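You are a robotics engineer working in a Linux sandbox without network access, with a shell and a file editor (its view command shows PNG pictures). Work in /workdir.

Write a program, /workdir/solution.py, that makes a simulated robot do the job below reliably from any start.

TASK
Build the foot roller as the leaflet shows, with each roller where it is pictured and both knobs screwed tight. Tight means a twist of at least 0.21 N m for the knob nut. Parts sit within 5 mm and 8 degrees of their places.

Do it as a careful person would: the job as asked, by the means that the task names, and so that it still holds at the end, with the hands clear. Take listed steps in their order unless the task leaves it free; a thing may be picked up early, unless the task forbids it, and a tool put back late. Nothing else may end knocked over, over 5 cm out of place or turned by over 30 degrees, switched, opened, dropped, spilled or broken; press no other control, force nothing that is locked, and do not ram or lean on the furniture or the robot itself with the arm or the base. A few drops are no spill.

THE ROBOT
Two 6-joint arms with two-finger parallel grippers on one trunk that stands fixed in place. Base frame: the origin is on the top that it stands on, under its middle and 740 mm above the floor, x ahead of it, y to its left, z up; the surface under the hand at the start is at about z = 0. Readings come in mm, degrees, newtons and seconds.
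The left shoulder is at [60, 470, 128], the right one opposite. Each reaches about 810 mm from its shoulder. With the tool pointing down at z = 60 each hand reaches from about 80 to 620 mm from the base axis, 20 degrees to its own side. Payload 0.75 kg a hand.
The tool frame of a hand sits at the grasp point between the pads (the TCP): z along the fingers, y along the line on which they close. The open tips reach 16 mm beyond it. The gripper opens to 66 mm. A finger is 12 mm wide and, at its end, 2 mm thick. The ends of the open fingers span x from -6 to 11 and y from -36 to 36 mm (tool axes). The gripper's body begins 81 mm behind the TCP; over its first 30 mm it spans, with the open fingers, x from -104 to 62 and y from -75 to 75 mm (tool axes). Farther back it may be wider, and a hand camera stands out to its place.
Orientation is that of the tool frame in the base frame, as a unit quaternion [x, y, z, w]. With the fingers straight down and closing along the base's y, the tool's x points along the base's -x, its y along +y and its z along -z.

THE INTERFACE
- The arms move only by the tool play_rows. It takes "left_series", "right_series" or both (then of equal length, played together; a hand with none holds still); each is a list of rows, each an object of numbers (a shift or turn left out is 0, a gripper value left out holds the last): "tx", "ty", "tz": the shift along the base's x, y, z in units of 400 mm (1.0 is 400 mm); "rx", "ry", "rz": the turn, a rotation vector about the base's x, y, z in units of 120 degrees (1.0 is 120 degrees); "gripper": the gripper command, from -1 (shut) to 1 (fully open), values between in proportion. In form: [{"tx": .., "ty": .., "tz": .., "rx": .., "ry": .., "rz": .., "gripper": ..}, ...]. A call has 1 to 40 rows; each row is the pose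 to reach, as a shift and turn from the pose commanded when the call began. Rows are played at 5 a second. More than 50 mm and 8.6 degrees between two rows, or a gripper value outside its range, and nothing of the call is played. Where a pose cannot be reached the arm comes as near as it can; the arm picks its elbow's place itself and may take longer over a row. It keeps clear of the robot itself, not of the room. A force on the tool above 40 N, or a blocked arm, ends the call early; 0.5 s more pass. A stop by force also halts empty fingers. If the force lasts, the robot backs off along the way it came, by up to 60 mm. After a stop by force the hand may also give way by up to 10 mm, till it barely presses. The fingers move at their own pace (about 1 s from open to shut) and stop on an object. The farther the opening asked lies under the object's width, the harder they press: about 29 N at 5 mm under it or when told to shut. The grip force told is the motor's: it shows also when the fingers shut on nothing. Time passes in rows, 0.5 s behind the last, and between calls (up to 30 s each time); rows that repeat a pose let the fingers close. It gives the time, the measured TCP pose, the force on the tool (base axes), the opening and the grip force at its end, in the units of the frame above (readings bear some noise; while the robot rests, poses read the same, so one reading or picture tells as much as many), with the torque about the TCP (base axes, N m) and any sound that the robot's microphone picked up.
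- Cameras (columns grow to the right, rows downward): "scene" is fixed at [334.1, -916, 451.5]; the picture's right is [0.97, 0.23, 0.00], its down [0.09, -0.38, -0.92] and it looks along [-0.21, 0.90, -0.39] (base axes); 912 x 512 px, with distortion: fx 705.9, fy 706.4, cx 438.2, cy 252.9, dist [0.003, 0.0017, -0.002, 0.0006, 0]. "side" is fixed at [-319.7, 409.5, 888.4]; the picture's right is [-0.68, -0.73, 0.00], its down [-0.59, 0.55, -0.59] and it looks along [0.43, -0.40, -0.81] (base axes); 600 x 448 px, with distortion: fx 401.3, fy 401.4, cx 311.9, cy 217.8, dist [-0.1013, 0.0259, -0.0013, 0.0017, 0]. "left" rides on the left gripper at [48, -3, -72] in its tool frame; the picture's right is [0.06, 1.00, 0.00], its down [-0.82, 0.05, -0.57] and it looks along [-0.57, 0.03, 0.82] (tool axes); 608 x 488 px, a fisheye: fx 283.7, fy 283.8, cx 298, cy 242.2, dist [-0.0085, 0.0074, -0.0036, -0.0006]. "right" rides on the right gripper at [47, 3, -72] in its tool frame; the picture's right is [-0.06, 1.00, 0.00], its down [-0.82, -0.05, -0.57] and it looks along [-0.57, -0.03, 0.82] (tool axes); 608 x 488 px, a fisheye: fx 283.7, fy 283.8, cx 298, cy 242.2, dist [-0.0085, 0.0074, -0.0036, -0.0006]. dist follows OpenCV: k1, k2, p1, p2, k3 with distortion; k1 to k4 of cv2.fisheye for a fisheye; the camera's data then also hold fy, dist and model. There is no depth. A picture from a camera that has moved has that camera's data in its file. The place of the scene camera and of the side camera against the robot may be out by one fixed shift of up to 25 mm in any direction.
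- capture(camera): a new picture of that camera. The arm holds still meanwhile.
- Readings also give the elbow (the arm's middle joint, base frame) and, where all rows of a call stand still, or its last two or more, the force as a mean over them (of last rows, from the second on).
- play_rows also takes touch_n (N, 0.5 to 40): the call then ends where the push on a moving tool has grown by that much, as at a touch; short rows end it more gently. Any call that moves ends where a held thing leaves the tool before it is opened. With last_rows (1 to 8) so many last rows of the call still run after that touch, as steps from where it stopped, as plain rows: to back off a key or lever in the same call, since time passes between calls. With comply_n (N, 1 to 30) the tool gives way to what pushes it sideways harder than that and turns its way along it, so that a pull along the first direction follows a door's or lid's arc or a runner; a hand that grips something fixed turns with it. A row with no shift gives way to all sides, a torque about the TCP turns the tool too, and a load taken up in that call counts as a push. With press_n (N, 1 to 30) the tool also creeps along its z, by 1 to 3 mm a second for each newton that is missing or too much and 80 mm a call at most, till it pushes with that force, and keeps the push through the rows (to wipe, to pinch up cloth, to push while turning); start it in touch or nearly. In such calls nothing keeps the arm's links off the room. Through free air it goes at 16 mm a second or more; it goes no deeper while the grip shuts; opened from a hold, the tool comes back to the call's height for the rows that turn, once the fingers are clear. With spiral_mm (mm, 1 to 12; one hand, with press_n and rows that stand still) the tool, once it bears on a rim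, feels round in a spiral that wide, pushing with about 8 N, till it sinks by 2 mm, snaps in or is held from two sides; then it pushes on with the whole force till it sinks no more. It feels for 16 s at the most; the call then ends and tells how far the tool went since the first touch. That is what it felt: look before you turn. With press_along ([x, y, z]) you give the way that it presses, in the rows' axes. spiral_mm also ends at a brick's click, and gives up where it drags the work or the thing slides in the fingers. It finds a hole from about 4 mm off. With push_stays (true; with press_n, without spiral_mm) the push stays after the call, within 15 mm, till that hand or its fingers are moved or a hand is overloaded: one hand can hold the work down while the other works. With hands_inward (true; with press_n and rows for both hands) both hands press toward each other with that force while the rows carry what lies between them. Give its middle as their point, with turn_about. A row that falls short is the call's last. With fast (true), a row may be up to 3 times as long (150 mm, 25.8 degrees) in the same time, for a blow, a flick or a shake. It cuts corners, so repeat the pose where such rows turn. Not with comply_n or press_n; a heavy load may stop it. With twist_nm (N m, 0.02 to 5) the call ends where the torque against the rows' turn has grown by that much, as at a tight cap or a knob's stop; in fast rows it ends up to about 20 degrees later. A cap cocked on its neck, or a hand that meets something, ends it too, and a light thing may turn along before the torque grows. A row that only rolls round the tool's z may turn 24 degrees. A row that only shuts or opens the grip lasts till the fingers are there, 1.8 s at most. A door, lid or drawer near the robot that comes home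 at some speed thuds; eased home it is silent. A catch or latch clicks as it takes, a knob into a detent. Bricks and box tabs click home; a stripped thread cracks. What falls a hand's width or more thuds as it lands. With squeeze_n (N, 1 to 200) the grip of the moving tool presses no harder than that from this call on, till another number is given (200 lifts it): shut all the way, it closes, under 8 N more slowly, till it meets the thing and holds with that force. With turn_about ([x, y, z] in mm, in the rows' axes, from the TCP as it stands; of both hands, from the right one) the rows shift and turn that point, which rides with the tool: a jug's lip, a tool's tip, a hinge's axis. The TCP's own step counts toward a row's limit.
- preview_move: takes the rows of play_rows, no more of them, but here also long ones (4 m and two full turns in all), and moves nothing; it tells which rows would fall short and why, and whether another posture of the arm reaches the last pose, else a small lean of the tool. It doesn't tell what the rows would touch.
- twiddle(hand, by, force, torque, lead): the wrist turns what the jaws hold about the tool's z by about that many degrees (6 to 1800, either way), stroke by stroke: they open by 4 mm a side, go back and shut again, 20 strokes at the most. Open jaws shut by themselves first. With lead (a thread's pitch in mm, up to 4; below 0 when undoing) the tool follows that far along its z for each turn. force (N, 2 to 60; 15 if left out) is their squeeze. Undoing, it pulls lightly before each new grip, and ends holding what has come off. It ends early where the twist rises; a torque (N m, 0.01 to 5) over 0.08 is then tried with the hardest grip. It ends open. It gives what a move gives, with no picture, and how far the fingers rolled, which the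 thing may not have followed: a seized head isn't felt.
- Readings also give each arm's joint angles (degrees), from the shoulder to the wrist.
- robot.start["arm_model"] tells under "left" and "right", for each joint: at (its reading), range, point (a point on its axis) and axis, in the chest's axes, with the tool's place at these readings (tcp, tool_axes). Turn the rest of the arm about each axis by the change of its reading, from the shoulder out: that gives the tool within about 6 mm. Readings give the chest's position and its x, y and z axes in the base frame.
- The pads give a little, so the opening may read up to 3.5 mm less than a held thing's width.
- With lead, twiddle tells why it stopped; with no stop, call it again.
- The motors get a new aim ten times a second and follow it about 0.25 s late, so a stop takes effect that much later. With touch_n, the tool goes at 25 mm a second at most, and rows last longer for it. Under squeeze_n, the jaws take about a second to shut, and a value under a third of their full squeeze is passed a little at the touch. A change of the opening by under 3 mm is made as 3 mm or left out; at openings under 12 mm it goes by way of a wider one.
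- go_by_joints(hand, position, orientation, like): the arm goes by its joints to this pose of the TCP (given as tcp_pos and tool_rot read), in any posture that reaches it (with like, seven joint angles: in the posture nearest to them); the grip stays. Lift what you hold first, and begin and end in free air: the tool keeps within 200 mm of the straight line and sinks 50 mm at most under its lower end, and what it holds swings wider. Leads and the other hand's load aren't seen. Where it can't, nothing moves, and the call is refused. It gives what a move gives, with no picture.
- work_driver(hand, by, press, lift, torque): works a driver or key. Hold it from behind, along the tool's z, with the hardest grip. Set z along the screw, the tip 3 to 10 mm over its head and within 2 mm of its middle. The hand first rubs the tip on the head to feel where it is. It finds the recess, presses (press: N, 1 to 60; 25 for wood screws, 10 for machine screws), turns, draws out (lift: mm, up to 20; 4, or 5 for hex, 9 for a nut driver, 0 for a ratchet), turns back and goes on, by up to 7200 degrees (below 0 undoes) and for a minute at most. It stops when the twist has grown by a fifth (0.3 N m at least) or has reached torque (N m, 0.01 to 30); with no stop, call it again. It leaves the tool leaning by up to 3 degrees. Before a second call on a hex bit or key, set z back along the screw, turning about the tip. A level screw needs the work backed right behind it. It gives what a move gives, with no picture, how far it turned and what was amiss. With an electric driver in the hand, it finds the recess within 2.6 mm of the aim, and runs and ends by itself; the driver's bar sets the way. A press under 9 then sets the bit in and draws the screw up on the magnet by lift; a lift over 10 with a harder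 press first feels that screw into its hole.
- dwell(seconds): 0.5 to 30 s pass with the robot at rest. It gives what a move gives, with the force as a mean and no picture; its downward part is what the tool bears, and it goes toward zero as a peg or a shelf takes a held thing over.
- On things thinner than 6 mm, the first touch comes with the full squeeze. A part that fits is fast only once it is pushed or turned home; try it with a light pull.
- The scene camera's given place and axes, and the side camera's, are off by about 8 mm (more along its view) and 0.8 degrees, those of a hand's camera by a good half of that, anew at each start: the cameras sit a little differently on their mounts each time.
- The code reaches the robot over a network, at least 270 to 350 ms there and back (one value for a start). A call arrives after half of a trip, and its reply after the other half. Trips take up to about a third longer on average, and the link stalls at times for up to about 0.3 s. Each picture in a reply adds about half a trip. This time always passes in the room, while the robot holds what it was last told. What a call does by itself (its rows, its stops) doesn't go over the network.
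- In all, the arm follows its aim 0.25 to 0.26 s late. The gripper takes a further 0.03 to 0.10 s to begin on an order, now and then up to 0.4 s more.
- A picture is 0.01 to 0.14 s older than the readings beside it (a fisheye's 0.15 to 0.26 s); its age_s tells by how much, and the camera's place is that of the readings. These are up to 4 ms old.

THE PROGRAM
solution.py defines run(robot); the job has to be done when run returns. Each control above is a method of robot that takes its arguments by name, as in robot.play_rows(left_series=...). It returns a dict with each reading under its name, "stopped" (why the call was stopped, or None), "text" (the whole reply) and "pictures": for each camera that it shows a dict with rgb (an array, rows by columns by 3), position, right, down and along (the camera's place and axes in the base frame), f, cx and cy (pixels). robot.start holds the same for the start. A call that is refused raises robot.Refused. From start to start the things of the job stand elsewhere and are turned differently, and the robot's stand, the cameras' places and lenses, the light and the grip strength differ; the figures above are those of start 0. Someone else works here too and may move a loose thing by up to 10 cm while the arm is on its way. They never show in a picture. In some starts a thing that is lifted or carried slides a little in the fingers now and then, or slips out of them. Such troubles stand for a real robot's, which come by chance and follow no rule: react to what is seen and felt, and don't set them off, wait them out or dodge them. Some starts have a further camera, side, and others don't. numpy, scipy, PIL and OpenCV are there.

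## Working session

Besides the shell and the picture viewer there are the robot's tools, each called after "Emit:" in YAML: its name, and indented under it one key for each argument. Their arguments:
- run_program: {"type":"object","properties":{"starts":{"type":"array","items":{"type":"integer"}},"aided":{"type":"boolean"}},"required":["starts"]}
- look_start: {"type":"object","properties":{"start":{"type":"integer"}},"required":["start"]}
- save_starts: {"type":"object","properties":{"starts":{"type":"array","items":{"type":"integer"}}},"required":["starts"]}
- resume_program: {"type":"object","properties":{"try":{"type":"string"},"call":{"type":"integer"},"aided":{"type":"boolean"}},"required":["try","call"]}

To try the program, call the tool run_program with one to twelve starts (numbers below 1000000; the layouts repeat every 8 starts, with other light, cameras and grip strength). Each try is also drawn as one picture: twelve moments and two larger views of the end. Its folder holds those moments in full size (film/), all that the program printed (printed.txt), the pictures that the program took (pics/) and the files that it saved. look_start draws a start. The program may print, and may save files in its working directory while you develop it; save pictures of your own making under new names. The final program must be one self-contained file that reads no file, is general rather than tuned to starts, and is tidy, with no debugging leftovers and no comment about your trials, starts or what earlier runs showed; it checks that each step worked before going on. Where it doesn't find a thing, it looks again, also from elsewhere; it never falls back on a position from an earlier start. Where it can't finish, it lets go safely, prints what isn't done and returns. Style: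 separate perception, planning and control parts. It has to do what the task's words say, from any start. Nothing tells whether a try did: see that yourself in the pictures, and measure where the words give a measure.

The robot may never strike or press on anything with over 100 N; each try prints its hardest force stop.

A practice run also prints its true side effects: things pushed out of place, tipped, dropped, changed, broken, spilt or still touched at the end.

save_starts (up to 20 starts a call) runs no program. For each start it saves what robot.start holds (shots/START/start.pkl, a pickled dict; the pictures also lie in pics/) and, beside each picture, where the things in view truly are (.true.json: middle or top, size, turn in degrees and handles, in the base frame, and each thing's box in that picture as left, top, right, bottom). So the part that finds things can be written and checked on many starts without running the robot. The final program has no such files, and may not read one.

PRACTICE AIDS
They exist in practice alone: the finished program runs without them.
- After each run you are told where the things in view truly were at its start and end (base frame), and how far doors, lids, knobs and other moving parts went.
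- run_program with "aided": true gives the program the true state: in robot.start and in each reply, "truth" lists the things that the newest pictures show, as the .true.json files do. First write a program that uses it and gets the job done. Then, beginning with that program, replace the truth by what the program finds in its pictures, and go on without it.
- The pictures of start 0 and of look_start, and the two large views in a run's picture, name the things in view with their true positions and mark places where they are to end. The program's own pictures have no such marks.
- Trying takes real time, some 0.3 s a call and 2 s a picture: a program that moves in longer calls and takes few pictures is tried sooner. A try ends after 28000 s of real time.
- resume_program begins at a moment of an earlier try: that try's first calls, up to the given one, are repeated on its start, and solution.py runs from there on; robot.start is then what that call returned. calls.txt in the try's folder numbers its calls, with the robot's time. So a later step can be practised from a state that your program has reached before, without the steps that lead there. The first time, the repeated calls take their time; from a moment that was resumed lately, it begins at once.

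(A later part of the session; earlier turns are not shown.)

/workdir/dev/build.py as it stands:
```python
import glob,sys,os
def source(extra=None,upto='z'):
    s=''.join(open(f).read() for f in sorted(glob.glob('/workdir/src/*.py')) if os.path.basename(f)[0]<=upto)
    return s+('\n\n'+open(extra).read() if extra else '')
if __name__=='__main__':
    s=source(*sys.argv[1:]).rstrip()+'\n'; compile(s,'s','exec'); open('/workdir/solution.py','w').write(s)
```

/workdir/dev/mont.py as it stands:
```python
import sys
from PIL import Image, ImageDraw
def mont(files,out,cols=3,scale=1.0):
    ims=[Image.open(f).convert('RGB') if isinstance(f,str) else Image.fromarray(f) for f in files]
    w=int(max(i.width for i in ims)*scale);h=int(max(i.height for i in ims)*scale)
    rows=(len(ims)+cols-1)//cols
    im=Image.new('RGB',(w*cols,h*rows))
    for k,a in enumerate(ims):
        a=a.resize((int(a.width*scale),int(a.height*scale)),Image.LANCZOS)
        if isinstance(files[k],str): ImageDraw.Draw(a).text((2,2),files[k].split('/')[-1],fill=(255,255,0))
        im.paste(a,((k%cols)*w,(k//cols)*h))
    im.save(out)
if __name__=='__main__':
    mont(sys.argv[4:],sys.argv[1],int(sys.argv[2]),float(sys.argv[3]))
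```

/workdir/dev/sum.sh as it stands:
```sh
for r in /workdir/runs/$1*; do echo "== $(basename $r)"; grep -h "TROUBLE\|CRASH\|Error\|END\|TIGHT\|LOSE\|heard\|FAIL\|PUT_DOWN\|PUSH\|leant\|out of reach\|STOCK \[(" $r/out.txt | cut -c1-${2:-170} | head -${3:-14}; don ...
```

```bash
cd /workdir/runs; python3 ../dev/mont.py /tmp/a.png 3 0.85 029_start148/pics/082_right.png 029_start152/pics/634_right.png 029_start153/pics/698_right.png 029_start148/pics/084_right.png 029_start152/pics/636_right.png 029_start153/pics/700_right.png; cat ../src/c_camera.py | sed -n 1,100p
```

```text
# ======================================================================================
# Perception: pictures
# ======================================================================================

# A finger as two convex parts, each given by sections (z, least x, most x, thickness) in tool axes.
FINGER = (((16, -6, 6, 2), (-45, -20, 23.5, 19)), ((-45, -22, 23.5, 45), (-81, -22, 26, 45)))
FIELD_OF_VIEW = 58.5


def silhouette(points, eye):
    """The corners, in order, of the outline of a convex set of points as seen from the eye."""
    rays = unit(points - eye)
    middle = unit(rays.max(0) + rays.min(0))
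    side = unit(np.cross(middle, np.eye(3)[np.abs(middle).argmin()]))
    flat = rays @ np.c_[side, np.cross(middle, side)] / np.maximum(rays @ middle, 0.02)[:, None]
    return points[cv2.convexHull(flat.astype(np.float32), returnPoints=False)[:, 0]]


def disc(radius):
    return cv2.getStructuringElement(cv2.MORPH_ELLIPSE, (2 * radius + 1,) * 2)


def without_cast(rgb, cast):
    """The picture with a colour cast taken out; what is burnt out stays white."""
    values = np.arange(256.0)[:, None]
    table = values * np.exp(-cast * np.minimum((255 - values) / 50, 1))
    return table.round().astype(np.uint8)[np.asarray(rgb, np.uint8), range(3)]


class View:
    """A picture from a hand camera, with the arm's joint angles at which it was taken."""

    def __init__(self, picture, kinematics, opening):
        self.rgb = without_cast(picture["rgb"], kinematics.camera_cast)
        self.focal = np.array([picture["f"], picture["fy"]])
        self.centre = np.array([picture["cx"], picture["cy"]])
        self.lens = np.r_[np.asarray(picture["dist"], float)[::-1], 1.0]
        self.hand, self.kinematics, self.opening = kinematics.hand, kinematics, opening
        tool = shift(*-kinematics.camera_bias) @ stated_camera(picture) @ inv(kinematics.mount)
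        self.q = kinematics.read_joints(tool)
        self.update()

    def update(self):
        self.pose = self.kinematics.camera(self.q)
        self.tool = self.kinematics.tool(self.q)
        vars(self).pop("free", None)

    @cached_property
    def free(self):
        """Mask of the pixels that show the room rather than the fingers or the lens's rim."""
        mask = np.zeros(self.rgb.shape[:2], np.uint8)
        radius = int(np.radians(FIELD_OF_VIEW) * self.focal[0])
        cv2.circle(mask, self.centre.astype(int), radius, 1, -1)
        mask[:2] = mask[:, :2] = mask[:, -2:] = mask[-50:] = 0
        for side, sections in itertools.product((-1, 1), FINGER):
            corners = [(x, side * (self.opening / 2 + y), z)
                       for z, *span, thick in sections for x in span for y in (0, thick)]
            corners = silhouette(apply(self.tool, corners), self.eye)
            outline = np.linspace(corners, np.roll(corners, -1, axis=0), 8, axis=1).reshape(-1, 3)
            cv2.fillPoly(mask, [self.project(outline).round().astype(np.int32)], 0)
        return cv2.erode(mask, disc(3))

    @property
    def eye(self):
        return self.pose[:3, 3]

    def project_local(self, p):
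        radius = np.hypot(p[..., 0], p[..., 1]) + 1e-12
        angle = np.arctan2(radius, p[..., 2])
        scale = angle * np.polyval(self.lens, np.minimum(angle, 1.5) ** 2) / radius
        return p[..., :2] * scale[..., None] * self.focal + self.centre

    def project(self, points):
        return self.project_local((np.asarray(points, float) - self.eye) @ self.pose[:3, :3])

    def local_rays(self, pixels):
        flat = (np.asarray(pixels, float) - self.centre) / self.focal
        angle = bent = norm(flat, axis=-1, keepdims=True) + 1e-12
        for _ in range(5):
            angle = bent / np.polyval(self.lens, angle ** 2)
        return np.concatenate([flat / bent * np.sin(angle), np.cos(angle)], axis=-1)


def stated_camera(picture):
    left, _, right = np.linalg.svd(np.array([picture[k] for k in ("right", "down", "along")]).T)
    pose = shift(*picture["position"])
    pose[:3, :3] = left @ right
    return pose


def stated_tool(reply, hand):
    pose = shift(*reply[hand + "_tcp_pos"])
    pose[:3, :3] = Rotation.from_quat(reply[hand + "_tool_rot"]).as_matrix()
    return pose


def make_kinematics(start, hand):
    return Kinematics(hand, np.add(start["arm_model"][hand]["point"][1], np.round(start["chest position"])))
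```

View /tmp/a.png

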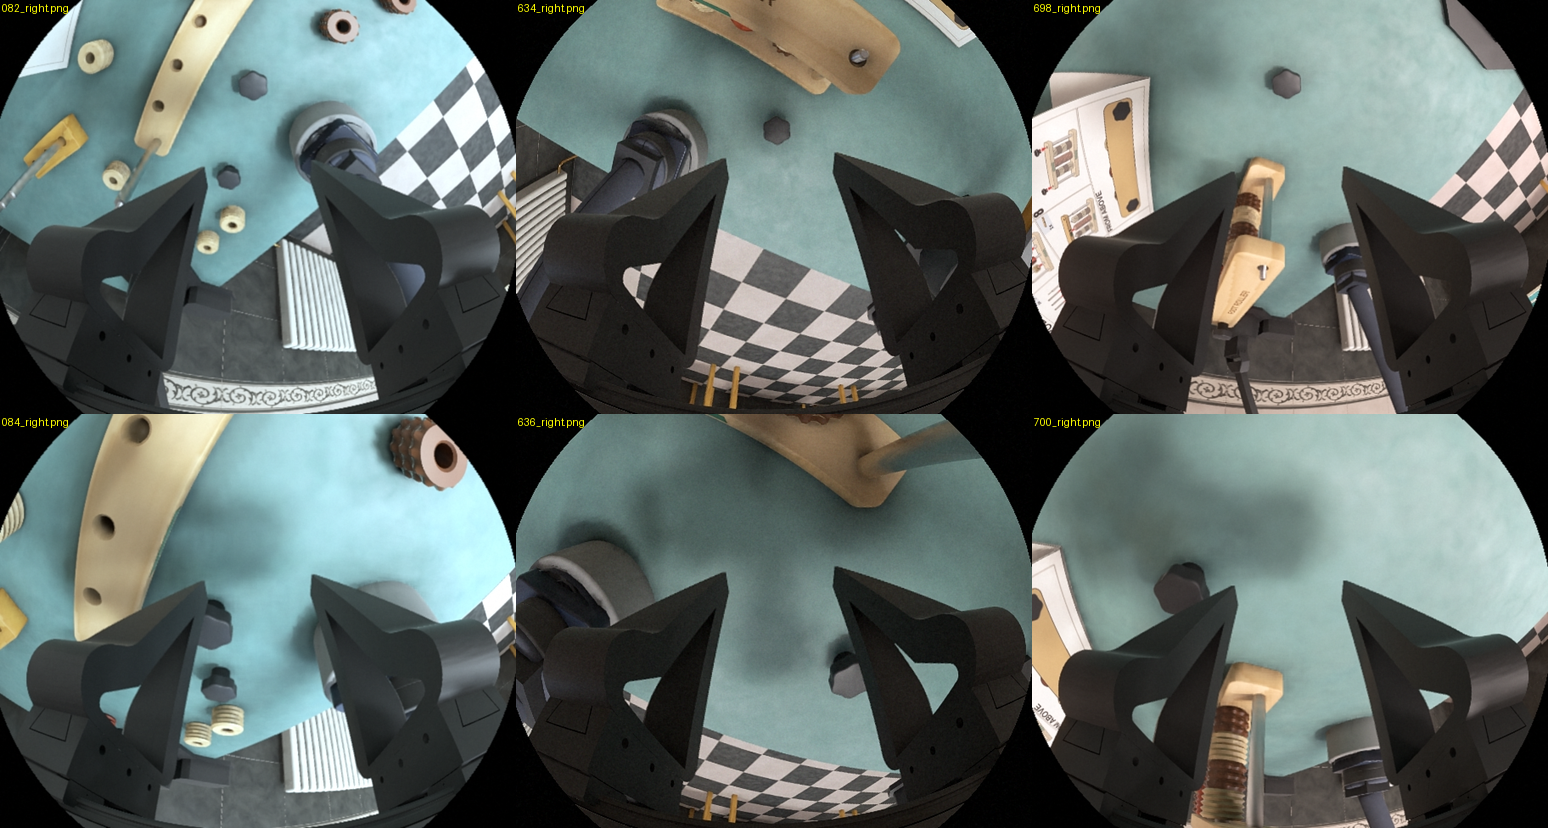

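```bash
cd /workdir/dev; python3 build.py wrap.py
```

```text
(no output)
```

Emit:
run_program:
  starts: [156,157,158,159,160,161,162,163,164,165,166,167]
  aided: false

```text
start 156: the program ran to its end; ended at 1680 s after 797 calls; force stops 0; side effects: none; picture: runs/030_start156/film.png
truly, at the start (base frame, mm): roller frame middle [188.0, 21.0, 82.0], turned -86.0 degrees; axle middle [363.0, 259.0, 73.0], turned -126.0 degrees; axle middle [337.0, 222.0, 73.0], turned -126.0 degrees; axle middle [310.0, 184.0, 73.0], turned -126.0 degrees; ribbed roller middle [26.0, 184.0, 14.0], turned -68.0 degrees; knobbed roller middle [87.0, -109.0, 14.0], turned -105.0 degrees; knobbed roller middle [63.0, -186.0, 14.0], turned -123.0 degrees; ribbed roller middle [30.0, 258.0, 14.0], turned -78.0 degrees; ribbed roller middle [295.0, 55.0, 14.0], turned -59.0 degrees; knobbed roller middle [151.0, -177.0, 14.0], turned -102.0 degrees; knobbed roller middle [157.0, -253.0, 14.0], turned -69.0 degrees; ribbed roller middle [214.0, 207.0, 14.0], turned -103.0 degrees; long roller middle [157.0, 360.0, 27.0], turned -119.0 degrees; long roller middle [149.0, -368.0, 27.0], turned -104.0 degrees; top cheek middle [231.0, -260.0, 10.0], turned -94.0 degrees; knob nut middle [73.0, 116.0, 13.0], turned -59.0 degrees
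truly, at the end (base frame, mm): roller frame middle [187.0, 23.0, 82.0], turned -87.0 degrees; axle middle [199.0, -29.0, 73.0], turned -131.0 degrees; axle middle [196.0, 23.0, 73.0], turned -130.0 degrees; axle middle [193.0, 75.0, 73.0], turned -132.0 degrees; ribbed roller middle [193.0, 74.0, 88.0], turned -64.0 degrees; knobbed roller middle [192.0, 74.0, 61.0], turned -87.0 degrees; knobbed roller middle [193.0, 75.0, 115.0], turned -134.0 degrees; ribbed roller middle [199.0, -30.0, 115.0], turned -74.0 degrees; ribbed roller middle [193.0, 75.0, 34.0], turned -115.0 degrees; knobbed roller middle [199.0, -29.0, 34.0], turned -88.0 degrees; knobbed roller middle [199.0, -30.0, 88.0], turned -35.0 degrees; ribbed roller middle [199.0, -29.0, 61.0], turned -144.0 degrees; long roller middle [196.0, 23.0, 47.0], turned -177.0 degrees; long roller middle [195.0, 23.0, 101.0], turned 154.0 degrees; top cheek middle [187.0, 22.0, 141.0], turned -86.0 degrees; knob nut middle [175.0, 119.0, 164.0], turned -98.0 degrees
right knob nut: the knob nut is not where it was
The foot roller is built and both knobs are tight.

start 157: the program ran to its end; ended at 1658 s after 809 calls; force stops 0; side effects: none; picture: runs/030_start157/film.png
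truly, at the start (base frame, mm): roller frame middle [170.0, -9.0, 82.0], turned 100.0 degrees; axle middle [-20.0, -223.0, 73.0], turned 78.0 degrees; axle middle [-11.0, -178.0, 73.0], turned 78.0 degrees; axle middle [-1.0, -133.0, 73.0], turned 78.0 degrees; ribbed roller middle [252.0, -128.0, 14.0], turned 68.0 degrees; knobbed roller middle [235.0, 187.0, 14.0], turned 76.0 degrees; knobbed roller middle [331.0, 193.0, 14.0], turned 122.0 degrees; ribbed roller middle [204.0, -226.0, 14.0], turned 104.0 degrees; ribbed roller middle [69.0, -107.0, 14.0], turned 71.0 degrees; knobbed roller middle [152.0, 159.0, 14.0], turned 90.0 degrees; knobbed roller middle [139.0, 232.0, 14.0], turned 114.0 degrees; ribbed roller middle [81.0, -271.0, 14.0], turned 94.0 degrees; long roller middle [261.0, -329.0, 27.0], turned 60.0 degrees; long roller middle [236.0, 313.0, 27.0], turned 62.0 degrees; top cheek middle [-2.0, 230.0, 10.0], turned 75.0 degrees; knob nut middle [282.0, -63.0, 13.0], turned 129.0 degrees
truly, at the end (base frame, mm): roller frame middle [169.0, -13.0, 82.0], turned 99.0 degrees; axle middle [152.0, 37.0, 73.0], turned 53.0 degrees; axle middle [160.0, -14.0, 73.0], turned 53.0 degrees; axle middle [168.0, -66.0, 73.0], turned -35.0 degrees; ribbed roller middle [152.0, 38.0, 115.0], turned 61.0 degrees; knobbed roller middle [152.0, 37.0, 88.0], turned 56.0 degrees; knobbed roller middle [168.0, -65.0, 115.0], turned 85.0 degrees; ribbed roller middle [152.0, 38.0, 61.0], turned 113.0 degrees; ribbed roller middle [169.0, -66.0, 88.0], turned 108.0 degrees; knobbed roller middle [152.0, 38.0, 34.0], turned 69.0 degrees; knobbed roller middle [169.0, -65.0, 61.0], turned 120.0 degrees; ribbed roller middle [168.0, -66.0, 34.0], turned 82.0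 degrees; long roller middle [160.0, -15.0, 101.0], turned -132.0 degrees; long roller middle [160.0, -14.0, 47.0], turned 11.0 degrees; top cheek middle [169.0, -12.0, 141.0], turned 99.0 degrees; knob nut middle [191.0, -108.0, 164.0], turned 99.0 degrees
long roller of step 3: the long roller slipped out of the fingers
left knob nut: the knob nut is not where it was
The foot roller is built and both knobs are tight.

start 158: the program ran to its end; ended at 1480 s after 742 calls; force stops 0; side effects: none; picture: runs/030_start158/film.png
truly, at the start (base frame, mm): roller frame middle [183.0, 72.0, 82.0], turned -91.0 degrees; axle middle [267.0, 389.0, 73.0], turned -91.0 degrees; axle middle [266.0, 343.0, 73.0], turned -91.0 degrees; axle middle [266.0, 297.0, 73.0], turned -91.0 degrees; ribbed roller middle [-22.0, 168.0, 14.0], turned -113.0 degrees; knobbed roller middle [100.0, 23.0, 14.0], turned -58.0 degrees; knobbed roller middle [91.0, -107.0, 14.0], turned -122.0 degrees; ribbed roller middle [76.0, 345.0, 14.0], turned -110.0 degrees; ribbed roller middle [163.0, 231.0, 14.0], turned -107.0 degrees; knobbed roller middle [175.0, -93.0, 14.0], turned -83.0 degrees; knobbed roller middle [166.0, -174.0, 14.0], turned -103.0 degrees; ribbed roller middle [185.0, 296.0, 14.0], turned -68.0 degrees; long roller middle [234.0, 458.0, 27.0], turned -113.0 degrees; long roller middle [58.0, -243.0, 27.0], turned -70.0 degrees; top cheek middle [262.0, -185.0, 10.0], turned -86.0 degrees; knob nut middle [58.0, 155.0, 13.0], turned -108.0 degrees
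truly, at the end (base frame, mm): roller frame middle [181.0, 73.0, 82.0], turned -92.0 degrees; axle middle [190.0, 73.0, 73.0], turned -137.0 degrees; axle middle [191.0, 125.0, 73.0], turned -125.0 degrees; axle middle [188.0, 21.0, 73.0], turned -91.0 degrees; ribbed roller middle [188.0, 20.0, 61.0], turned -84.0 degrees; knobbed roller middle [188.0, 20.0, 34.0], turned 30.0 degrees; knobbed roller middle [192.0, 124.0, 61.0], turned -102.0 degrees; ribbed roller middle [188.0, 20.0, 115.0], turned 25.0 degrees; ribbed roller middle [191.0, 124.0, 88.0], turned -170.0 degrees; knobbed roller middle [188.0, 20.0, 88.0], turned -39.0 degrees; knobbed roller middle [191.0, 124.0, 115.0], turned -120.0 degrees; ribbed roller middle [192.0, 124.0, 34.0], turned -109.0 degrees; long roller middle [190.0, 72.0, 47.0], turned 166.0 degrees; long roller middle [189.0, 72.0, 101.0], turned -101.0 degrees; top cheek middle [181.0, 73.0, 141.0], turned -92.0 degrees; knob nut middle [171.0, -24.0, 163.0], turned -165.0 degrees
The foot roller is built and both knobs are tight.

start 159: the program ran to its end; ended at 1656 s after 806 calls; force stops 0; side effects: none; picture: runs/030_start159/film.png
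truly, at the start (base frame, mm): roller frame middle [194.0, 5.0, 82.0], turned -92.0 degrees; axle middle [286.0, 194.0, 73.0], turned -89.0 degrees; axle middle [287.0, 148.0, 73.0], turned -89.0 degrees; axle middle [288.0, 102.0, 73.0], turned -89.0 degrees; ribbed roller middle [34.0, 199.0, 14.0], turned -93.0 degrees; knobbed roller middle [50.0, -114.0, 14.0], turned -53.0 degrees; knobbed roller middle [51.0, -253.0, 14.0], turned -112.0 degrees; ribbed roller middle [64.0, 278.0, 14.0], turned -74.0 degrees; ribbed roller middle [112.0, 155.0, 14.0], turned -79.0 degrees; knobbed roller middle [289.0, -62.0, 14.0], turned -72.0 degrees; knobbed roller middle [158.0, -214.0, 14.0], turned -70.0 degrees; ribbed roller middle [177.0, 229.0, 14.0], turned -107.0 degrees; long roller middle [250.0, 354.0, 27.0], turned -93.0 degrees; long roller middle [70.0, -322.0, 27.0], turned -64.0 degrees; top cheek middle [248.0, -280.0, 10.0], turned -94.0 degrees; knob nut middle [27.0, 93.0, 13.0], turned -84.0 degrees
truly, at the end (base frame, mm): roller frame middle [192.0, 6.0, 82.0], turned -93.0 degrees; axle middle [204.0, 57.0, 73.0], turned -107.0 degrees; axle middle [201.0, 5.0, 73.0], turned -93.0 degrees; axle middle [198.0, -46.0, 73.0], turned -92.0 degrees; ribbed roller middle [198.0, -47.0, 61.0], turned -79.0 degrees; knobbed roller middle [204.0, 57.0, 61.0], turned -44.0 degrees; knobbed roller middle [204.0, 57.0, 115.0], turned -161.0 degrees; ribbed roller middle [197.0, -47.0, 115.0], turned 179.0 degrees; ribbed roller middle [204.0, 57.0, 88.0], turned -96.0 degrees; knobbed roller middle [198.0, -47.0, 34.0], turned -75.0 degrees; knobbed roller middle [197.0, -47.0, 88.0], turned -61.0 degrees; ribbed roller middle [205.0, 57.0, 34.0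], turned -140.0 degrees; long roller middle [200.0, 5.0, 47.0], turned -168.0 degrees; long roller middle [201.0, 5.0, 101.0], turned 116.0 degrees; top cheek middle [192.0, 7.0, 141.0], turned -93.0 degrees; knob nut middle [192.0, 103.0, 164.0], turned -28.0 degrees
left knob nut: the knob nut is not where it was
The foot roller is built and both knobs are tight.

start 160: the program ran to its end; ended at 1549 s after 768 calls; force stops 0; side effects: none; picture: runs/030_start160/film.png
truly, at the start (base frame, mm): roller frame middle [173.0, -23.0, 82.0], turned -96.0 degrees; axle middle [246.0, 236.0, 73.0], turned -93.0 degrees; axle middle [243.0, 190.0, 73.0], turned -93.0 degrees; axle middle [241.0, 144.0, 73.0], turned -93.0 degrees; ribbed roller middle [10.0, 141.0, 14.0], turned -88.0 degrees; knobbed roller middle [-3.0, -111.0, 14.0], turned -110.0 degrees; knobbed roller middle [82.0, -229.0, 14.0], turned -119.0 degrees; ribbed roller middle [102.0, 240.0, 14.0], turned -54.0 degrees; ribbed roller middle [170.0, 184.0, 14.0], turned -79.0 degrees; knobbed roller middle [92.0, -164.0, 14.0], turned -81.0 degrees; knobbed roller middle [166.0, -262.0, 14.0], turned -77.0 degrees; ribbed roller middle [164.0, 285.0, 14.0], turned -89.0 degrees; long roller middle [43.0, 339.0, 27.0], turned -101.0 degrees; long roller middle [114.0, -348.0, 27.0], turned -71.0 degrees; top cheek middle [232.0, -293.0, 10.0], turned -92.0 degrees; knob nut middle [85.0, 124.0, 13.0], turned -99.0 degrees
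truly, at the end (base frame, mm): roller frame middle [171.0, -25.0, 82.0], turned -97.0 degrees; axle middle [186.0, 25.0, 73.0], turned -111.0 degrees; axle middle [180.0, -26.0, 73.0], turned -98.0 degrees; axle middle [174.0, -78.0, 73.0], turned -94.0 degrees; ribbed roller middle [174.0, -78.0, 115.0], turned -64.0 degrees; knobbed roller middle [174.0, -78.0, 88.0], turned -161.0 degrees; knobbed roller middle [186.0, 25.0, 115.0], turned -127.0 degrees; ribbed roller middle [186.0, 25.0, 88.0], turned -73.0 degrees; ribbed roller middle [174.0, -78.0, 61.0], turned -85.0 degrees; knobbed roller middle [174.0, -78.0, 34.0], turned -78.0 degrees; knobbed roller middle [186.0, 26.0, 61.0], turned -67.0 degrees; ribbed roller middle [186.0, 26.0, 34.0], turned -127.0 degrees; long roller middle [181.0, -26.0, 101.0], turned 46.0 degrees; long roller middle [181.0, -26.0, 47.0], turned 119.0 degrees; top cheek middle [171.0, -25.0, 141.0], turned -96.0 degrees; knob nut middle [176.0, 72.0, 164.0], turned -93.0 degrees
The foot roller is built and both knobs are tight.

start 161: the program ran to its end; ended at 1605 s after 790 calls; force stops 0; side effects: none; picture: runs/030_start161/film.png
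truly, at the start (base frame, mm): roller frame middle [189.0, 16.0, 82.0], turned -87.0 degrees; axle middle [238.0, 339.0, 73.0], turned -98.0 degrees; axle middle [232.0, 294.0, 73.0], turned -98.0 degrees; axle middle [226.0, 248.0, 73.0], turned -98.0 degrees; ribbed roller middle [78.0, 128.0, 14.0], turned -73.0 degrees; knobbed roller middle [-2.0, -149.0, 14.0], turned -118.0 degrees; knobbed roller middle [35.0, -233.0, 14.0], turned -58.0 degrees; ribbed roller middle [-8.0, 230.0, 14.0], turned -88.0 degrees; ribbed roller middle [262.0, 82.0, 14.0], turned -77.0 degrees; knobbed roller middle [94.0, -118.0, 14.0], turned -103.0 degrees; knobbed roller middle [145.0, -241.0, 14.0], turned -78.0 degrees; ribbed roller middle [75.0, 195.0, 14.0], turned -129.0 degrees; long roller middle [140.0, 319.0, 27.0], turned -57.0 degrees; long roller middle [169.0, -348.0, 27.0], turned -63.0 degrees; top cheek middle [273.0, -295.0, 10.0], turned -109.0 degrees; knob nut middle [113.0, -35.0, 13.0], turned -118.0 degrees
truly, at the end (base frame, mm): roller frame middle [186.0, 15.0, 82.0], turned -87.0 degrees; axle middle [195.0, 15.0, 73.0], turned -130.0 degrees; axle middle [192.0, 67.0, 73.0], turned -113.0 degrees; axle middle [198.0, -37.0, 73.0], turned -86.0 degrees; ribbed roller middle [198.0, -37.0, 61.0], turned -85.0 degrees; knobbed roller middle [192.0, 67.0, 61.0], turned -144.0 degrees; knobbed roller middle [192.0, 67.0, 115.0], turned -72.0 degrees; ribbed roller middle [191.0, 67.0, 88.0], turned -70.0 degrees; ribbed roller middle [198.0, -37.0, 115.0], turned -29.0 degrees; knobbed roller middle [198.0, -37.0, 34.0], turned -99.0 degrees; knobbed roller middle [198.0, -37.0, 88.0], turned -59.0 degrees; ribbed roller middle [192.0, 67.0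, 34.0], turned -135.0 degrees; long roller middle [195.0, 15.0, 47.0], turned -73.0 degrees; long roller middle [195.0, 15.0, 101.0], turned -29.0 degrees; top cheek middle [186.0, 15.0, 141.0], turned -86.0 degrees; knob nut middle [186.0, -82.0, 163.0], turned -173.0 degrees
The foot roller is built and both knobs are tight.

start 162: the program ran to its end; ended at 1514 s after 742 calls; force stops 0; side effects: none; picture: runs/030_start162/film.png
truly, at the start (base frame, mm): roller frame middle [165.0, -18.0, 82.0], turned 97.0 degrees; axle middle [71.0, -320.0, 73.0], turned 92.0 degrees; axle middle [70.0, -274.0, 73.0], turned 92.0 degrees; axle middle [69.0, -228.0, 73.0], turned 92.0 degrees; ribbed roller middle [256.0, -167.0, 14.0], turned 70.0 degrees; knobbed roller middle [289.0, 87.0, 14.0], turned 93.0 degrees; knobbed roller middle [223.0, 136.0, 14.0], turned 97.0 degrees; ribbed roller middle [270.0, -236.0, 14.0], turned 69.0 degrees; ribbed roller middle [3.0, -165.0, 14.0], turned 82.0 degrees; knobbed roller middle [145.0, 189.0, 14.0], turned 95.0 degrees; knobbed roller middle [171.0, 262.0, 14.0], turned 99.0 degrees; ribbed roller middle [181.0, -266.0, 14.0], turned 110.0 degrees; long roller middle [150.0, -343.0, 27.0], turned 81.0 degrees; long roller middle [176.0, 360.0, 27.0], turned 108.0 degrees; top cheek middle [52.0, 199.0, 10.0], turned 102.0 degrees; knob nut middle [243.0, -98.0, 13.0], turned 113.0 degrees
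truly, at the end (base frame, mm): roller frame middle [166.0, -19.0, 82.0], turned 97.0 degrees; axle middle [151.0, 32.0, 73.0], turned 97.0 degrees; axle middle [157.0, -20.0, 73.0], turned 84.0 degrees; axle middle [164.0, -72.0, 73.0], turned -7.0 degrees; ribbed roller middle [151.0, 32.0, 115.0], turned 91.0 degrees; knobbed roller middle [164.0, -71.0, 61.0], turned 80.0 degrees; knobbed roller middle [164.0, -71.0, 115.0], turned 72.0 degrees; ribbed roller middle [151.0, 32.0, 61.0], turned 109.0 degrees; ribbed roller middle [164.0, -71.0, 34.0], turned 80.0 degrees; knobbed roller middle [151.0, 32.0, 34.0], turned 89.0 degrees; knobbed roller middle [151.0, 32.0, 88.0], turned 74.0 degrees; ribbed roller middle [164.0, -71.0, 88.0], turned 148.0 degrees; long roller middle [157.0, -20.0, 47.0], turned 144.0 degrees; long roller middle [157.0, -20.0, 101.0], turned 83.0 degrees; top cheek middle [166.0, -19.0, 141.0], turned 97.0 degrees; knob nut middle [160.0, 78.0, 163.0], turned 47.0 degrees
The foot roller is built and both knobs are tight.

start 163: the program ran to its end; ended at 1568 s after 758 calls; force stops 0; side effects: none; picture: runs/030_start163/film.png
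truly, at the start (base frame, mm): roller frame middle [158.0, 7.0, 82.0], turned -111.0 degrees; axle middle [365.0, 258.0, 73.0], turned -120.0 degrees; axle middle [342.0, 218.0, 73.0], turned -120.0 degrees; axle middle [319.0, 178.0, 73.0], turned -120.0 degrees; ribbed roller middle [58.0, 176.0, 14.0], turned -101.0 degrees; knobbed roller middle [26.0, -177.0, 14.0], turned -77.0 degrees; knobbed roller middle [104.0, -277.0, 14.0], turned -89.0 degrees; ribbed roller middle [84.0, 286.0, 14.0], turned -92.0 degrees; ribbed roller middle [232.0, 171.0, 14.0], turned -84.0 degrees; knobbed roller middle [93.0, -185.0, 14.0], turned -115.0 degrees; knobbed roller middle [166.0, -213.0, 14.0], turned -90.0 degrees; ribbed roller middle [146.0, 269.0, 14.0], turned -122.0 degrees; long roller middle [221.0, 367.0, 27.0], turned -57.0 degrees; long roller middle [71.0, -347.0, 27.0], turned -86.0 degrees; top cheek middle [263.0, -290.0, 10.0], turned -97.0 degrees; knob nut middle [52.0, 96.0, 13.0], turned -72.0 degrees
truly, at the end (base frame, mm): roller frame middle [155.0, 7.0, 82.0], turned -111.0 degrees; axle middle [145.0, -45.0, 73.0], turned -141.0 degrees; axle middle [163.0, 3.0, 73.0], turned -138.0 degrees; axle middle [182.0, 52.0, 73.0], turned -157.0 degrees; ribbed roller middle [182.0, 51.0, 88.0], turned -122.0 degrees; knobbed roller middle [182.0, 52.0, 115.0], turned -98.0 degrees; knobbed roller middle [145.0, -46.0, 34.0], turned -82.0 degrees; ribbed roller middle [144.0, -45.0, 115.0], turned 144.0 degrees; ribbed roller middle [144.0, -46.0, 61.0], turned -122.0 degrees; knobbed roller middle [144.0, -46.0, 88.0], turned -121.0 degrees; knobbed roller middle [182.0, 51.0, 61.0], turned -66.0 degrees; ribbed roller middle [183.0,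 51.0, 34.0], turned 174.0 degrees; long roller middle [164.0, 3.0, 47.0], turned -127.0 degrees; long roller middle [163.0, 3.0, 101.0], turned 59.0 degrees; top cheek middle [154.0, 6.0, 141.0], turned -111.0 degrees; knob nut middle [184.0, 99.0, 164.0], turned 27.0 degrees
The foot roller is built and both knobs are tight.

start 164: the program ran to its end; ended at 1558 s after 744 calls; force stops 0; side effects: none; picture: runs/030_start164/film.png
truly, at the start (base frame, mm): roller frame middle [188.0, 21.0, 82.0], turned -86.0 degrees; axle middle [363.0, 259.0, 73.0], turned -126.0 degrees; axle middle [337.0, 222.0, 73.0], turned -126.0 degrees; axle middle [310.0, 184.0, 73.0], turned -126.0 degrees; ribbed roller middle [26.0, 184.0, 14.0], turned -68.0 degrees; knobbed roller middle [87.0, -109.0, 14.0], turned -105.0 degrees; knobbed roller middle [63.0, -186.0, 14.0], turned -123.0 degrees; ribbed roller middle [30.0, 258.0, 14.0], turned -78.0 degrees; ribbed roller middle [295.0, 55.0, 14.0], turned -59.0 degrees; knobbed roller middle [151.0, -177.0, 14.0], turned -102.0 degrees; knobbed roller middle [157.0, -253.0, 14.0], turned -69.0 degrees; ribbed roller middle [214.0, 207.0, 14.0], turned -103.0 degrees; long roller middle [157.0, 360.0, 27.0], turned -119.0 degrees; long roller middle [149.0, -368.0, 27.0], turned -104.0 degrees; top cheek middle [231.0, -260.0, 10.0], turned -94.0 degrees; knob nut middle [73.0, 116.0, 13.0], turned -59.0 degrees
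truly, at the end (base frame, mm): roller frame middle [187.0, 21.0, 82.0], turned -87.0 degrees; axle middle [199.0, -31.0, 73.0], turned -131.0 degrees; axle middle [196.0, 21.0, 73.0], turned -131.0 degrees; axle middle [193.0, 73.0, 73.0], turned -133.0 degrees; ribbed roller middle [199.0, -31.0, 115.0], turned -49.0 degrees; knobbed roller middle [193.0, 73.0, 61.0], turned -88.0 degrees; knobbed roller middle [193.0, 73.0, 115.0], turned -135.0 degrees; ribbed roller middle [193.0, 73.0, 88.0], turned -58.0 degrees; ribbed roller middle [193.0, 73.0, 34.0], turned -102.0 degrees; knobbed roller middle [198.0, -31.0, 88.0], turned -85.0 degrees; knobbed roller middle [199.0, -30.0, 34.0], turned -33.0 degrees; ribbed roller middle [199.0, -31.0, 61.0], turned -114.0 degrees; long roller middle [196.0, 21.0, 47.0], turned 3.0 degrees; long roller middle [195.0, 21.0, 101.0], turned 155.0 degrees; top cheek middle [186.0, 20.0, 141.0], turned -86.0 degrees; knob nut middle [175.0, 117.0, 164.0], turned -98.0 degrees
The foot roller is built and both knobs are tight.

start 165: the program ran to its end; ended at 1529 s after 760 calls; force stops 0; side effects: none; picture: runs/030_start165/film.png
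truly, at the start (base frame, mm): roller frame middle [170.0, -9.0, 82.0], turned 100.0 degrees; axle middle [-20.0, -223.0, 73.0], turned 78.0 degrees; axle middle [-11.0, -178.0, 73.0], turned 78.0 degrees; axle middle [-1.0, -133.0, 73.0], turned 78.0 degrees; ribbed roller middle [252.0, -128.0, 14.0], turned 68.0 degrees; knobbed roller middle [235.0, 187.0, 14.0], turned 76.0 degrees; knobbed roller middle [331.0, 193.0, 14.0], turned 122.0 degrees; ribbed roller middle [204.0, -226.0, 14.0], turned 104.0 degrees; ribbed roller middle [69.0, -107.0, 14.0], turned 71.0 degrees; knobbed roller middle [152.0, 159.0, 14.0], turned 90.0 degrees; knobbed roller middle [139.0, 232.0, 14.0], turned 114.0 degrees; ribbed roller middle [81.0, -271.0, 14.0], turned 94.0 degrees; long roller middle [261.0, -329.0, 27.0], turned 60.0 degrees; long roller middle [236.0, 313.0, 27.0], turned 62.0 degrees; top cheek middle [-2.0, 230.0, 10.0], turned 75.0 degrees; knob nut middle [282.0, -63.0, 13.0], turned 129.0 degrees
truly, at the end (base frame, mm): roller frame middle [173.0, -8.0, 82.0], turned 100.0 degrees; axle middle [155.0, 41.0, 73.0], turned 55.0 degrees; axle middle [164.0, -10.0, 73.0], turned 51.0 degrees; axle middle [173.0, -61.0, 73.0], turned -38.0 degrees; ribbed roller middle [156.0, 42.0, 115.0], turned 62.0 degrees; knobbed roller middle [155.0, 42.0, 34.0], turned 72.0 degrees; knobbed roller middle [173.0, -61.0, 115.0], turned 87.0 degrees; ribbed roller middle [155.0, 41.0, 61.0], turned 117.0 degrees; ribbed roller middle [173.0, -61.0, 88.0], turned 109.0 degrees; knobbed roller middle [156.0, 41.0, 88.0], turned 53.0 degrees; knobbed roller middle [173.0, -61.0, 61.0], turned 122.0 degrees; ribbed roller middle [173.0, -61.0, 34.0], turned 88.0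 degrees; long roller middle [164.0, -10.0, 47.0], turned 115.0 degrees; long roller middle [165.0, -9.0, 101.0], turned 33.0 degrees; top cheek middle [173.0, -9.0, 141.0], turned 100.0 degrees; knob nut middle [195.0, -103.0, 164.0], turned 161.0 degrees
The foot roller is built and both knobs are tight.

start 166: the program ran to its end; ended at 2674 s after 1117 calls; force stops 0; side effects: fr knob on the floor; picture: runs/030_start166/film.png
truly, at the start (base frame, mm): roller frame middle [183.0, 72.0, 82.0], turned -91.0 degrees; axle middle [267.0, 389.0, 73.0], turned -91.0 degrees; axle middle [266.0, 343.0, 73.0], turned -91.0 degrees; axle middle [266.0, 297.0, 73.0], turned -91.0 degrees; ribbed roller middle [-22.0, 168.0, 14.0], turned -113.0 degrees; knobbed roller middle [100.0, 23.0, 14.0], turned -58.0 degrees; knobbed roller middle [91.0, -107.0, 14.0], turned -122.0 degrees; ribbed roller middle [76.0, 345.0, 14.0], turned -110.0 degrees; ribbed roller middle [163.0, 231.0, 14.0], turned -107.0 degrees; knobbed roller middle [175.0, -93.0, 14.0], turned -83.0 degrees; knobbed roller middle [166.0, -174.0, 14.0], turned -103.0 degrees; ribbed roller middle [185.0, 296.0, 14.0], turned -68.0 degrees; long roller middle [234.0, 458.0, 27.0], turned -113.0 degrees; long roller middle [58.0, -243.0, 27.0], turned -70.0 degrees; top cheek middle [262.0, -185.0, 10.0], turned -86.0 degrees; knob nut middle [58.0, 155.0, 13.0], turned -108.0 degrees
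truly, at the end (base frame, mm): roller frame middle [183.0, 74.0, 82.0], turned -91.0 degrees; axle middle [192.0, 73.0, 73.0], turned -135.0 degrees; axle middle [193.0, 125.0, 73.0], turned -122.0 degrees; axle middle [191.0, 22.0, 73.0], turned -90.0 degrees; ribbed roller middle [193.0, 125.0, 88.0], turned -97.0 degrees; knobbed roller middle [191.0, 21.0, 34.0], turned 32.0 degrees; knobbed roller middle [193.0, 125.0, 61.0], turned -106.0 degrees; ribbed roller middle [191.0, 22.0, 115.0], turned 10.0 degrees; ribbed roller middle [192.0, 21.0, 61.0], turned -152.0 degrees; knobbed roller middle [191.0, 22.0, 88.0], turned -70.0 degrees; knobbed roller middle [193.0, 125.0, 115.0], turned -117.0 degrees; ribbed roller middle [194.0, 125.0, 34.0], turned -112.0 degrees; long roller middle [192.0, 74.0, 47.0], turned 169.0 degrees; long roller middle [192.0, 74.0, 101.0], turned -85.0 degrees; top cheek middle [183.0, 73.0, 141.0], turned -91.0 degrees; knob nut middle [179.0, 171.0, 164.0], turned -86.0 degrees
right knob nut: the right knob nut does not go into place
right knob nut: the right knob nut is not seen at its place
right knob nut: no knob nut can be fetched
right knob nut: no knob nut can be fetched
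right knob nut: no knob nut can be fetched
right knob nut: no knob nut can be fetched
right knob nut: no knob nut can be fetched
right knob nut: no knob nut can be fetched
Not done: right knob nut

start 167: the program ran to its end; ended at 1527 s after 751 calls; force stops 0; side effects: none; picture: runs/030_start167/film.png
truly, at the start (base frame, mm): roller frame middle [194.0, 5.0, 82.0], turned -92.0 degrees; axle middle [286.0, 194.0, 73.0], turned -89.0 degrees; axle middle [287.0, 148.0, 73.0], turned -89.0 degrees; axle middle [288.0, 102.0, 73.0], turned -89.0 degrees; ribbed roller middle [34.0, 199.0, 14.0], turned -93.0 degrees; knobbed roller middle [49.0, -114.0, 14.0], turned -53.0 degrees; knobbed roller middle [51.0, -253.0, 14.0], turned -112.0 degrees; ribbed roller middle [64.0, 278.0, 14.0], turned -74.0 degrees; ribbed roller middle [112.0, 155.0, 14.0], turned -79.0 degrees; knobbed roller middle [289.0, -62.0, 14.0], turned -72.0 degrees; knobbed roller middle [158.0, -214.0, 14.0], turned -70.0 degrees; ribbed roller middle [177.0, 229.0, 14.0], turned -107.0 degrees; long roller middle [250.0, 354.0, 27.0], turned -93.0 degrees; long roller middle [70.0, -322.0, 27.0], turned -64.0 degrees; top cheek middle [248.0, -280.0, 10.0], turned -94.0 degrees; knob nut middle [27.0, 92.0, 13.0], turned -84.0 degrees
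truly, at the end (base frame, mm): roller frame middle [194.0, 9.0, 82.0], turned -93.0 degrees; axle middle [206.0, 61.0, 73.0], turned -109.0 degrees; axle middle [204.0, 9.0, 73.0], turned -93.0 degrees; axle middle [201.0, -43.0, 73.0], turned -90.0 degrees; ribbed roller middle [206.0, 61.0, 88.0], turned -93.0 degrees; knobbed roller middle [206.0, 61.0, 61.0], turned -27.0 degrees; knobbed roller middle [206.0, 61.0, 115.0], turned -160.0 degrees; ribbed roller middle [201.0, -44.0, 115.0], turned 177.0 degrees; ribbed roller middle [201.0, -44.0, 61.0], turned -82.0 degrees; knobbed roller middle [201.0, -44.0, 34.0], turned -73.0 degrees; knobbed roller middle [201.0, -44.0, 88.0], turned -61.0 degrees; ribbed roller middle [206.0, 60.0, 34.0], turned -141.0 degrees; long roller middle [204.0, 9.0, 47.0], turned -137.0 degrees; long roller middle [203.0, 9.0, 101.0], turned 98.0 degrees; top cheek middle [195.0, 9.0, 141.0], turned -93.0 degrees; knob nut middle [193.0, 106.0, 164.0], turned -86.0 degrees
The foot roller is built and both knobs are tight.
```

```bash
cd /workdir/dev; cp solution_029.py ../solution.py; sh sum.sh 030 130 9
```

```text
== 030_start156
#68 176s  PUT_DOWN
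#611 1283s  TIGHT 0.45
#626 1312s    track knob nut FAIL 0.08/75 [  75.5 -248.3    0.0   -0.5    0.0] d [ 1.0 -0.2  0.0] 
#626 1312s TROUBLE the knob nut is not where it was
#641 1356s   STOCK [('knob nut', array([ 118.5, -328.6,    0.1,   -4.1,    0.0]), '')] missing []
#786 1654s  TIGHT 0.47
#797 1680s END 16 cpu 86
== 030_start157
#181 389s TROUBLE the long roller slipped out of the fingers
#197 426s   STOCK [('long roller', array([ 170.3, -375.5,   20.7,   29.6,   90.0]), '')] missing []
#339 706s  PUT_DOWN
#341 713s    track_held long roller FAIL 0.39/106 [ 123.4 -225.0   44.9   90.0    0.7] d [0.1 1.4 0.4] 
#499 1053s    track knob nut FAIL 0.04/38 [282.6 -59.8   1.7  -5.5   0.0] d [0.4 0.2 0.0] 
#499 1053s   STOCK [('knob nut', array([321.8, -27.7,   0.2,  -5.4,   0.0]), '')] missing []
#499 1053s   LOSE knob nut [282.6 -59.8   1.7  -5.5   0.0]
#499 1053s TROUBLE the knob nut is not where it was
#644 1342s  TIGHT 0.45
== 030_start158
#586 1181s  TIGHT 0.48
#731 1454s  TIGHT 0.45
#742 1480s END 16 cpu 77
== 030_start159
#475 996s    track knob nut FAIL 0.09/80 [  33.6   89.9    0.5 -100.6    0.0] d [-0.3 -0.3 -0.0] 
#475 996s TROUBLE the knob nut is not where it was
#505 1079s   STOCK [('knob nut', array([88.0, 62.1,  0.8, 22.3,  0.0]), '')] missing []
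#642 1342s  TIGHT 0.45
#795 1630s  TIGHT 0.45
#806 1656s END 16 cpu 84
== 030_start160
#615 1253s  TIGHT 0.45
#757 1524s  TIGHT 0.45
#768 1549s END 16 cpu 81
== 030_start161
#72 181s  PUT_DOWN
#275 583s  PUT_DOWN
#622 1289s  TIGHT 0.49
#779 1579s  TIGHT 0.47
#790 1604s END 16 cpu 87
== 030_start162
#68 174s  PUT_DOWN
#585 1214s  TIGHT 0.44
#731 1489s  TIGHT 0.45
#742 1514s END 16 cpu 77
== 030_start163
#600 1258s  TIGHT 0.45
#747 1542s  TIGHT 0.44
#758 1568s END 16 cpu 77
== 030_start164
#68 176s  PUT_DOWN
#590 1254s  TIGHT 0.47
#733 1532s  TIGHT 0.49
#744 1558s END 16 cpu 80
== 030_start165
#591 1206s  TIGHT 0.46
#748 1502s  TIGHT 0.46
#760 1529s END 16 cpu 77
== 030_start166
#592 1234s  TIGHT 0.45
#682 1391s TROUBLE the right knob nut does not go into place
#744 1512s    track_held knob nut FAIL 0.43/83 [179.6 -23.7 173.2 179.7   0.1] d [-1.3 -1.6  9.4] 
#786 1582s     play_rows heard: thud, thud
#787 1584s     play_rows heard: thud, thud, thud, thud
#788 1584s    track_seated knob nut FAIL 0.33/119 [180.0 -25.3 158.1 -90.5   0.0] d [-1.0  0.9  5.0] 
#790 1594s    track_seated knob nut FAIL 0.10/43 [180.3 -25.5 158.1 -90.5   0.0] d [ 0.7 -0.3 -4.3] 
#792 1602s    track_seated knob nut FAIL 0.10/44 [179.3 -24.9 158.1 -90.8   0.0] d [-1.3 -0.5 -3.7] 
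#792 1602s TROUBLE the right knob nut is not seen at its place
== 030_start167
#589 1211s  TIGHT 0.45
#740 1499s  TIGHT 0.46
#751 1526s END 16 cpu 74
```

```bash
cd /workdir/runs/030_start166; awk '/FILL right knob/{f=1} f' out.txt | cut -c1-135 | grep -v " roll \|settle\|track frame ok" | head -64
```

```text
#602 1254s FILL right knob nut
#602 1254s  close_on knob nut left [ 74.8  91.9  22.1 114.3 164.0] cost 0.8
#606 1267s    track knob nut ok 0.74/39 [ 74.9  91.8   1.1 -93.9   0.0] d [ 0.0 -0.1 -0.0] 
#608 1270s    track knob nut ok 0.72/70 [ 75.2  92.4   1.1 -94.3   0.0] d [0.4 0.7 0.0] 
#611 1276s    grip 30.4 24.4
#614 1283s    track_held knob nut ok 0.80/53 [ 75.4  95.3 184.3 -94.6   0.4] d [ 0.4 -0.2  0.3] 
#616 1286s    track_held knob nut ok 0.86/52 [ 185.5  -46.5  181.9 -105.3    0.1] d [ 0.0 -0.1 -0.1] 
#616 1286s  line_up 345.0 (0, 0)
#622 1295s    track_held knob nut ok 0.76/52 [ 180.5  -25.1  172.9 -105.9    0.2] d [-0.1  0.2  0.1] 
#623 1298s    move miss [ 1.0 -5.5  4.2 -1.2 -0.4 -0.2] F [ 1.2 -6.9 11.4] foot [180.8 -30.9 161.8] 
#627 1304s    track_held knob nut ok 0.62/52 [ 185.3  -47.6  180.4 -106.1    0.9] d [ 0.2  0.1 -1.0] 
#627 1304s  line_up 345.0 (0, 0)
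#631 1310s    track_held knob nut ok 0.64/58 [ 178.6  -23.8  171.5 -106.1    7.4] d [-0.6  0.7  0.2] 
#634 1313s    track_held knob nut ok 0.71/61 [ 179.2  -23.3  169.3 -106.2    5.3] d [-0.3  1.2  0.6] 
#637 1317s    track_held knob nut ok 0.68/63 [ 179.8  -23.9  169.5 -106.3    1.6] d [0.4 0.8 0.3] 
#638 1320s    move miss [ 0.7 -0.1  3.7 -0.2 -0.2 -0.1] F [ 0.8 -6.4  1.2] foot [180.5 -25.0 161.3] 
#642 1326s    track_held knob nut ok 0.75/62 [ 186.5  -46.6  182.6 -106.6    0.8] d [-0.0  0.5  0.4] 
#642 1326s  line_up 345.0 (0, 2.5)
#647 1333s    track_held knob nut ok 0.67/61 [ 179.4  -21.1  170.9 -106.3    0.4] d [-0.3  0.6  0.3] 
#648 1336s    move miss [ 0.4 -0.3  5.4 -0.4 -0.3  0.1] F [-0.4  0.1  4.1] foot [180.2 -22.8 163.0] 
#652 1342s    track_held knob nut ok 0.63/61 [ 184.9  -47.2  182.7 -106.3    0.2] d [ 0.1 -0.1 -0.1] 
#652 1342s  line_up 345.0 (0, -2.5)
#661 1354s    track_held knob nut ok 0.75/63 [ 178.5  -27.5  170.9 -106.7    0.4] d [ 0.2 -0.2 -0.2] 
#662 1357s    move miss [ 1.3 -1.6  5.7 -0.9 -0.6 -0.0] F [-0.3 -1.3  8.0] foot [181.1 -28.9 163.3] 
#666 1363s    track_held knob nut ok 0.68/64 [ 183.5  -45.8  185.0 -106.7    4.5] d [-0.5  1.4  0.6] 
#666 1363s  line_up 345.0 (2.5, 0)
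#670 1369s    track_held knob nut ok 0.65/65 [ 181.9  -25.0  169.8 -106.1    0.2] d [ 0.3 -0.1 -0.1] 
#671 1372s    move miss [ 1.0 -1.4  5.8 -0.6 -0.2  0.3] F [0.3 0.0 7.5] foot [183.2 -26.5 163.4] 
#675 1378s    track_held knob nut ok 0.64/66 [ 186.6  -44.5  184.0 -106.6    3.8] d [-0.3  0.8  0.2] 
#675 1378s  line_up 345.0 (-2.5, 0)
#679 1384s    track_held knob nut ok 0.63/68 [ 176.9  -25.0  171.4 -106.0    1.1] d [ 0.2  0.2 -0.0] 
#680 1387s    move miss [-0.6 -2.7  5.9 -0.9 -0.4 -0.3] F [ 0.2 -1.1  8.6] foot [176.7 -27.7 163.5] 
#682 1391s TROUBLE the right knob nut does not go into place
#683 1392s  SEARCH [174.7 -23.7 207.6]
#697 1435s    track_held knob nut ok 0.54/72 [194.6 -39.1 183.6 -76.7   5.3] d [-2.0  1.9  1.1] 
#697 1435s  line_up 15.0 (0, 0)
#705 1446s    track_held knob nut ok 0.52/70 [178.6 -22.0 170.8 -75.9   1.6] d [-1.2  0.8  0.3] 
#710 1453s    track_held knob nut ok 0.64/62 [177.2 -21.8 175.3 -77.7  18.3] d [-2.5  2.6  3.6] 
#713 1458s    track_held knob nut ok 0.64/72 [180.6 -24.1 167.3 -78.2  21.9] d [ 0.5 -0.4 -3.8] 
#714 1462s    move miss [ 2.0 -1.4  8.0 -0.9 -0.2  0.2] F [ 0.7 -5.1  2.6] foot [181.7 -26.2 165.6] 
#718 1467s    track_held knob nut ok 0.58/72 [196.0 -40.6 183.1 -76.7   0.8] d [ 0.2 -0.2  0.1] 
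#718 1467s  line_up 15.0 (0, 0)
#721 1472s    track_held knob nut ok 0.66/70 [177.7 -23.3 172.4 -77.0   4.8] d [-1.0  0.8  1.1] 
#727 1479s    track_held knob nut ok 0.55/74 [179.0 -24.1 169.6 -77.1   5.9] d [-0.2  0.4 -0.6] 
#728 1483s    move miss [ 1.4  0.4  7.4 -0.8 -0.2 -0.1] F [ 0.3 -2.3  4.3] foot [180.7 -24.1 165.0] 
#732 1495s    track_held knob nut ok 0.48/72 [163.9 -33.5 183.7 178.7   2.2] d [0.8 0.3 0.9] 
#732 1495s  line_up 270.0 (0, 2.5)
#741 1507s    track_held knob nut ok 0.46/68 [182.0 -22.4 173.4 179.4  11.1] d [1.9 1.4 2.1] 
#744 1512s    track_held knob nut FAIL 0.43/83 [179.6 -23.7 173.2 179.7   0.1] d [-1.3 -1.6  9.4] 
#745 1516s    move miss [-2.0 -1.9  9.6 -1.1  0.5 -0.2] F [-0.9 -0.4  7.8] foot [178.0 -25.3 167.1] 
#749 1522s    track_held knob nut ok 0.62/72 [ 166.4  -41.9  182.7 -165.8   12.7] d [ 0.5  0.2 -0.4] 
#751 1525s    track_held knob nut ok 0.59/72 [ 164.0  -41.7  181.8 -165.3    0.4] d [-0.4 -0.6 -0.4] 
#751 1525s  line_up 285.0 (0, -2.5)
#754 1530s    track_held knob nut ok 0.54/73 [ 180.7  -27.9  171.8 -165.2    0.0] d [0.3 0.3 0.3] 
#755 1534s    move miss [-2.1 -0.5  5.9 -0.7  0.1  0.2] F [ 1.1 -1.6  5.6] foot [177.9 -28.7 163.4] 
#759 1539s    track_held knob nut ok 0.53/79 [ 166.4  -40.7  182.2 -165.6   11.4] d [ 1.4  1.4 -1.2] 
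#761 1543s    track_held knob nut ok 0.56/77 [ 164.0  -39.4  181.2 -165.3    0.9] d [ 0.7  0.8 -0.3] 
#761 1543s  line_up 285.0 (2.5, 0)
#768 1553s    track_held knob nut ok 0.57/79 [ 182.6  -24.9  170.1 -165.5    0.1] d [ 0.2  0.1 -0.1] 
#769 1557s    move miss [ 0.1 -0.9  3.7 -0.5  0.3  0.2] F [-0.2 -0.2  5.7] foot [182.5 -26.2 161.2] 
#773 1562s    track_held knob nut ok 0.60/75 [ 163.6  -42.8  184.0 -165.3    2.9] d [-0.7 -0.8  0.7] 
#773 1562s  line_up 285.0 (-2.5, 0)
#777 1568s    track_held knob nut ok 0.59/77 [ 178.7  -23.6  170.2 -165.7    0.6] d [ 1.2  1.4 -0.9] 
#779 1570s    track_held knob nut ok 0.56/78 [ 178.4  -24.7  170.0 -165.3    1.1] d [ 0.8  0.7 -0.3] 
```

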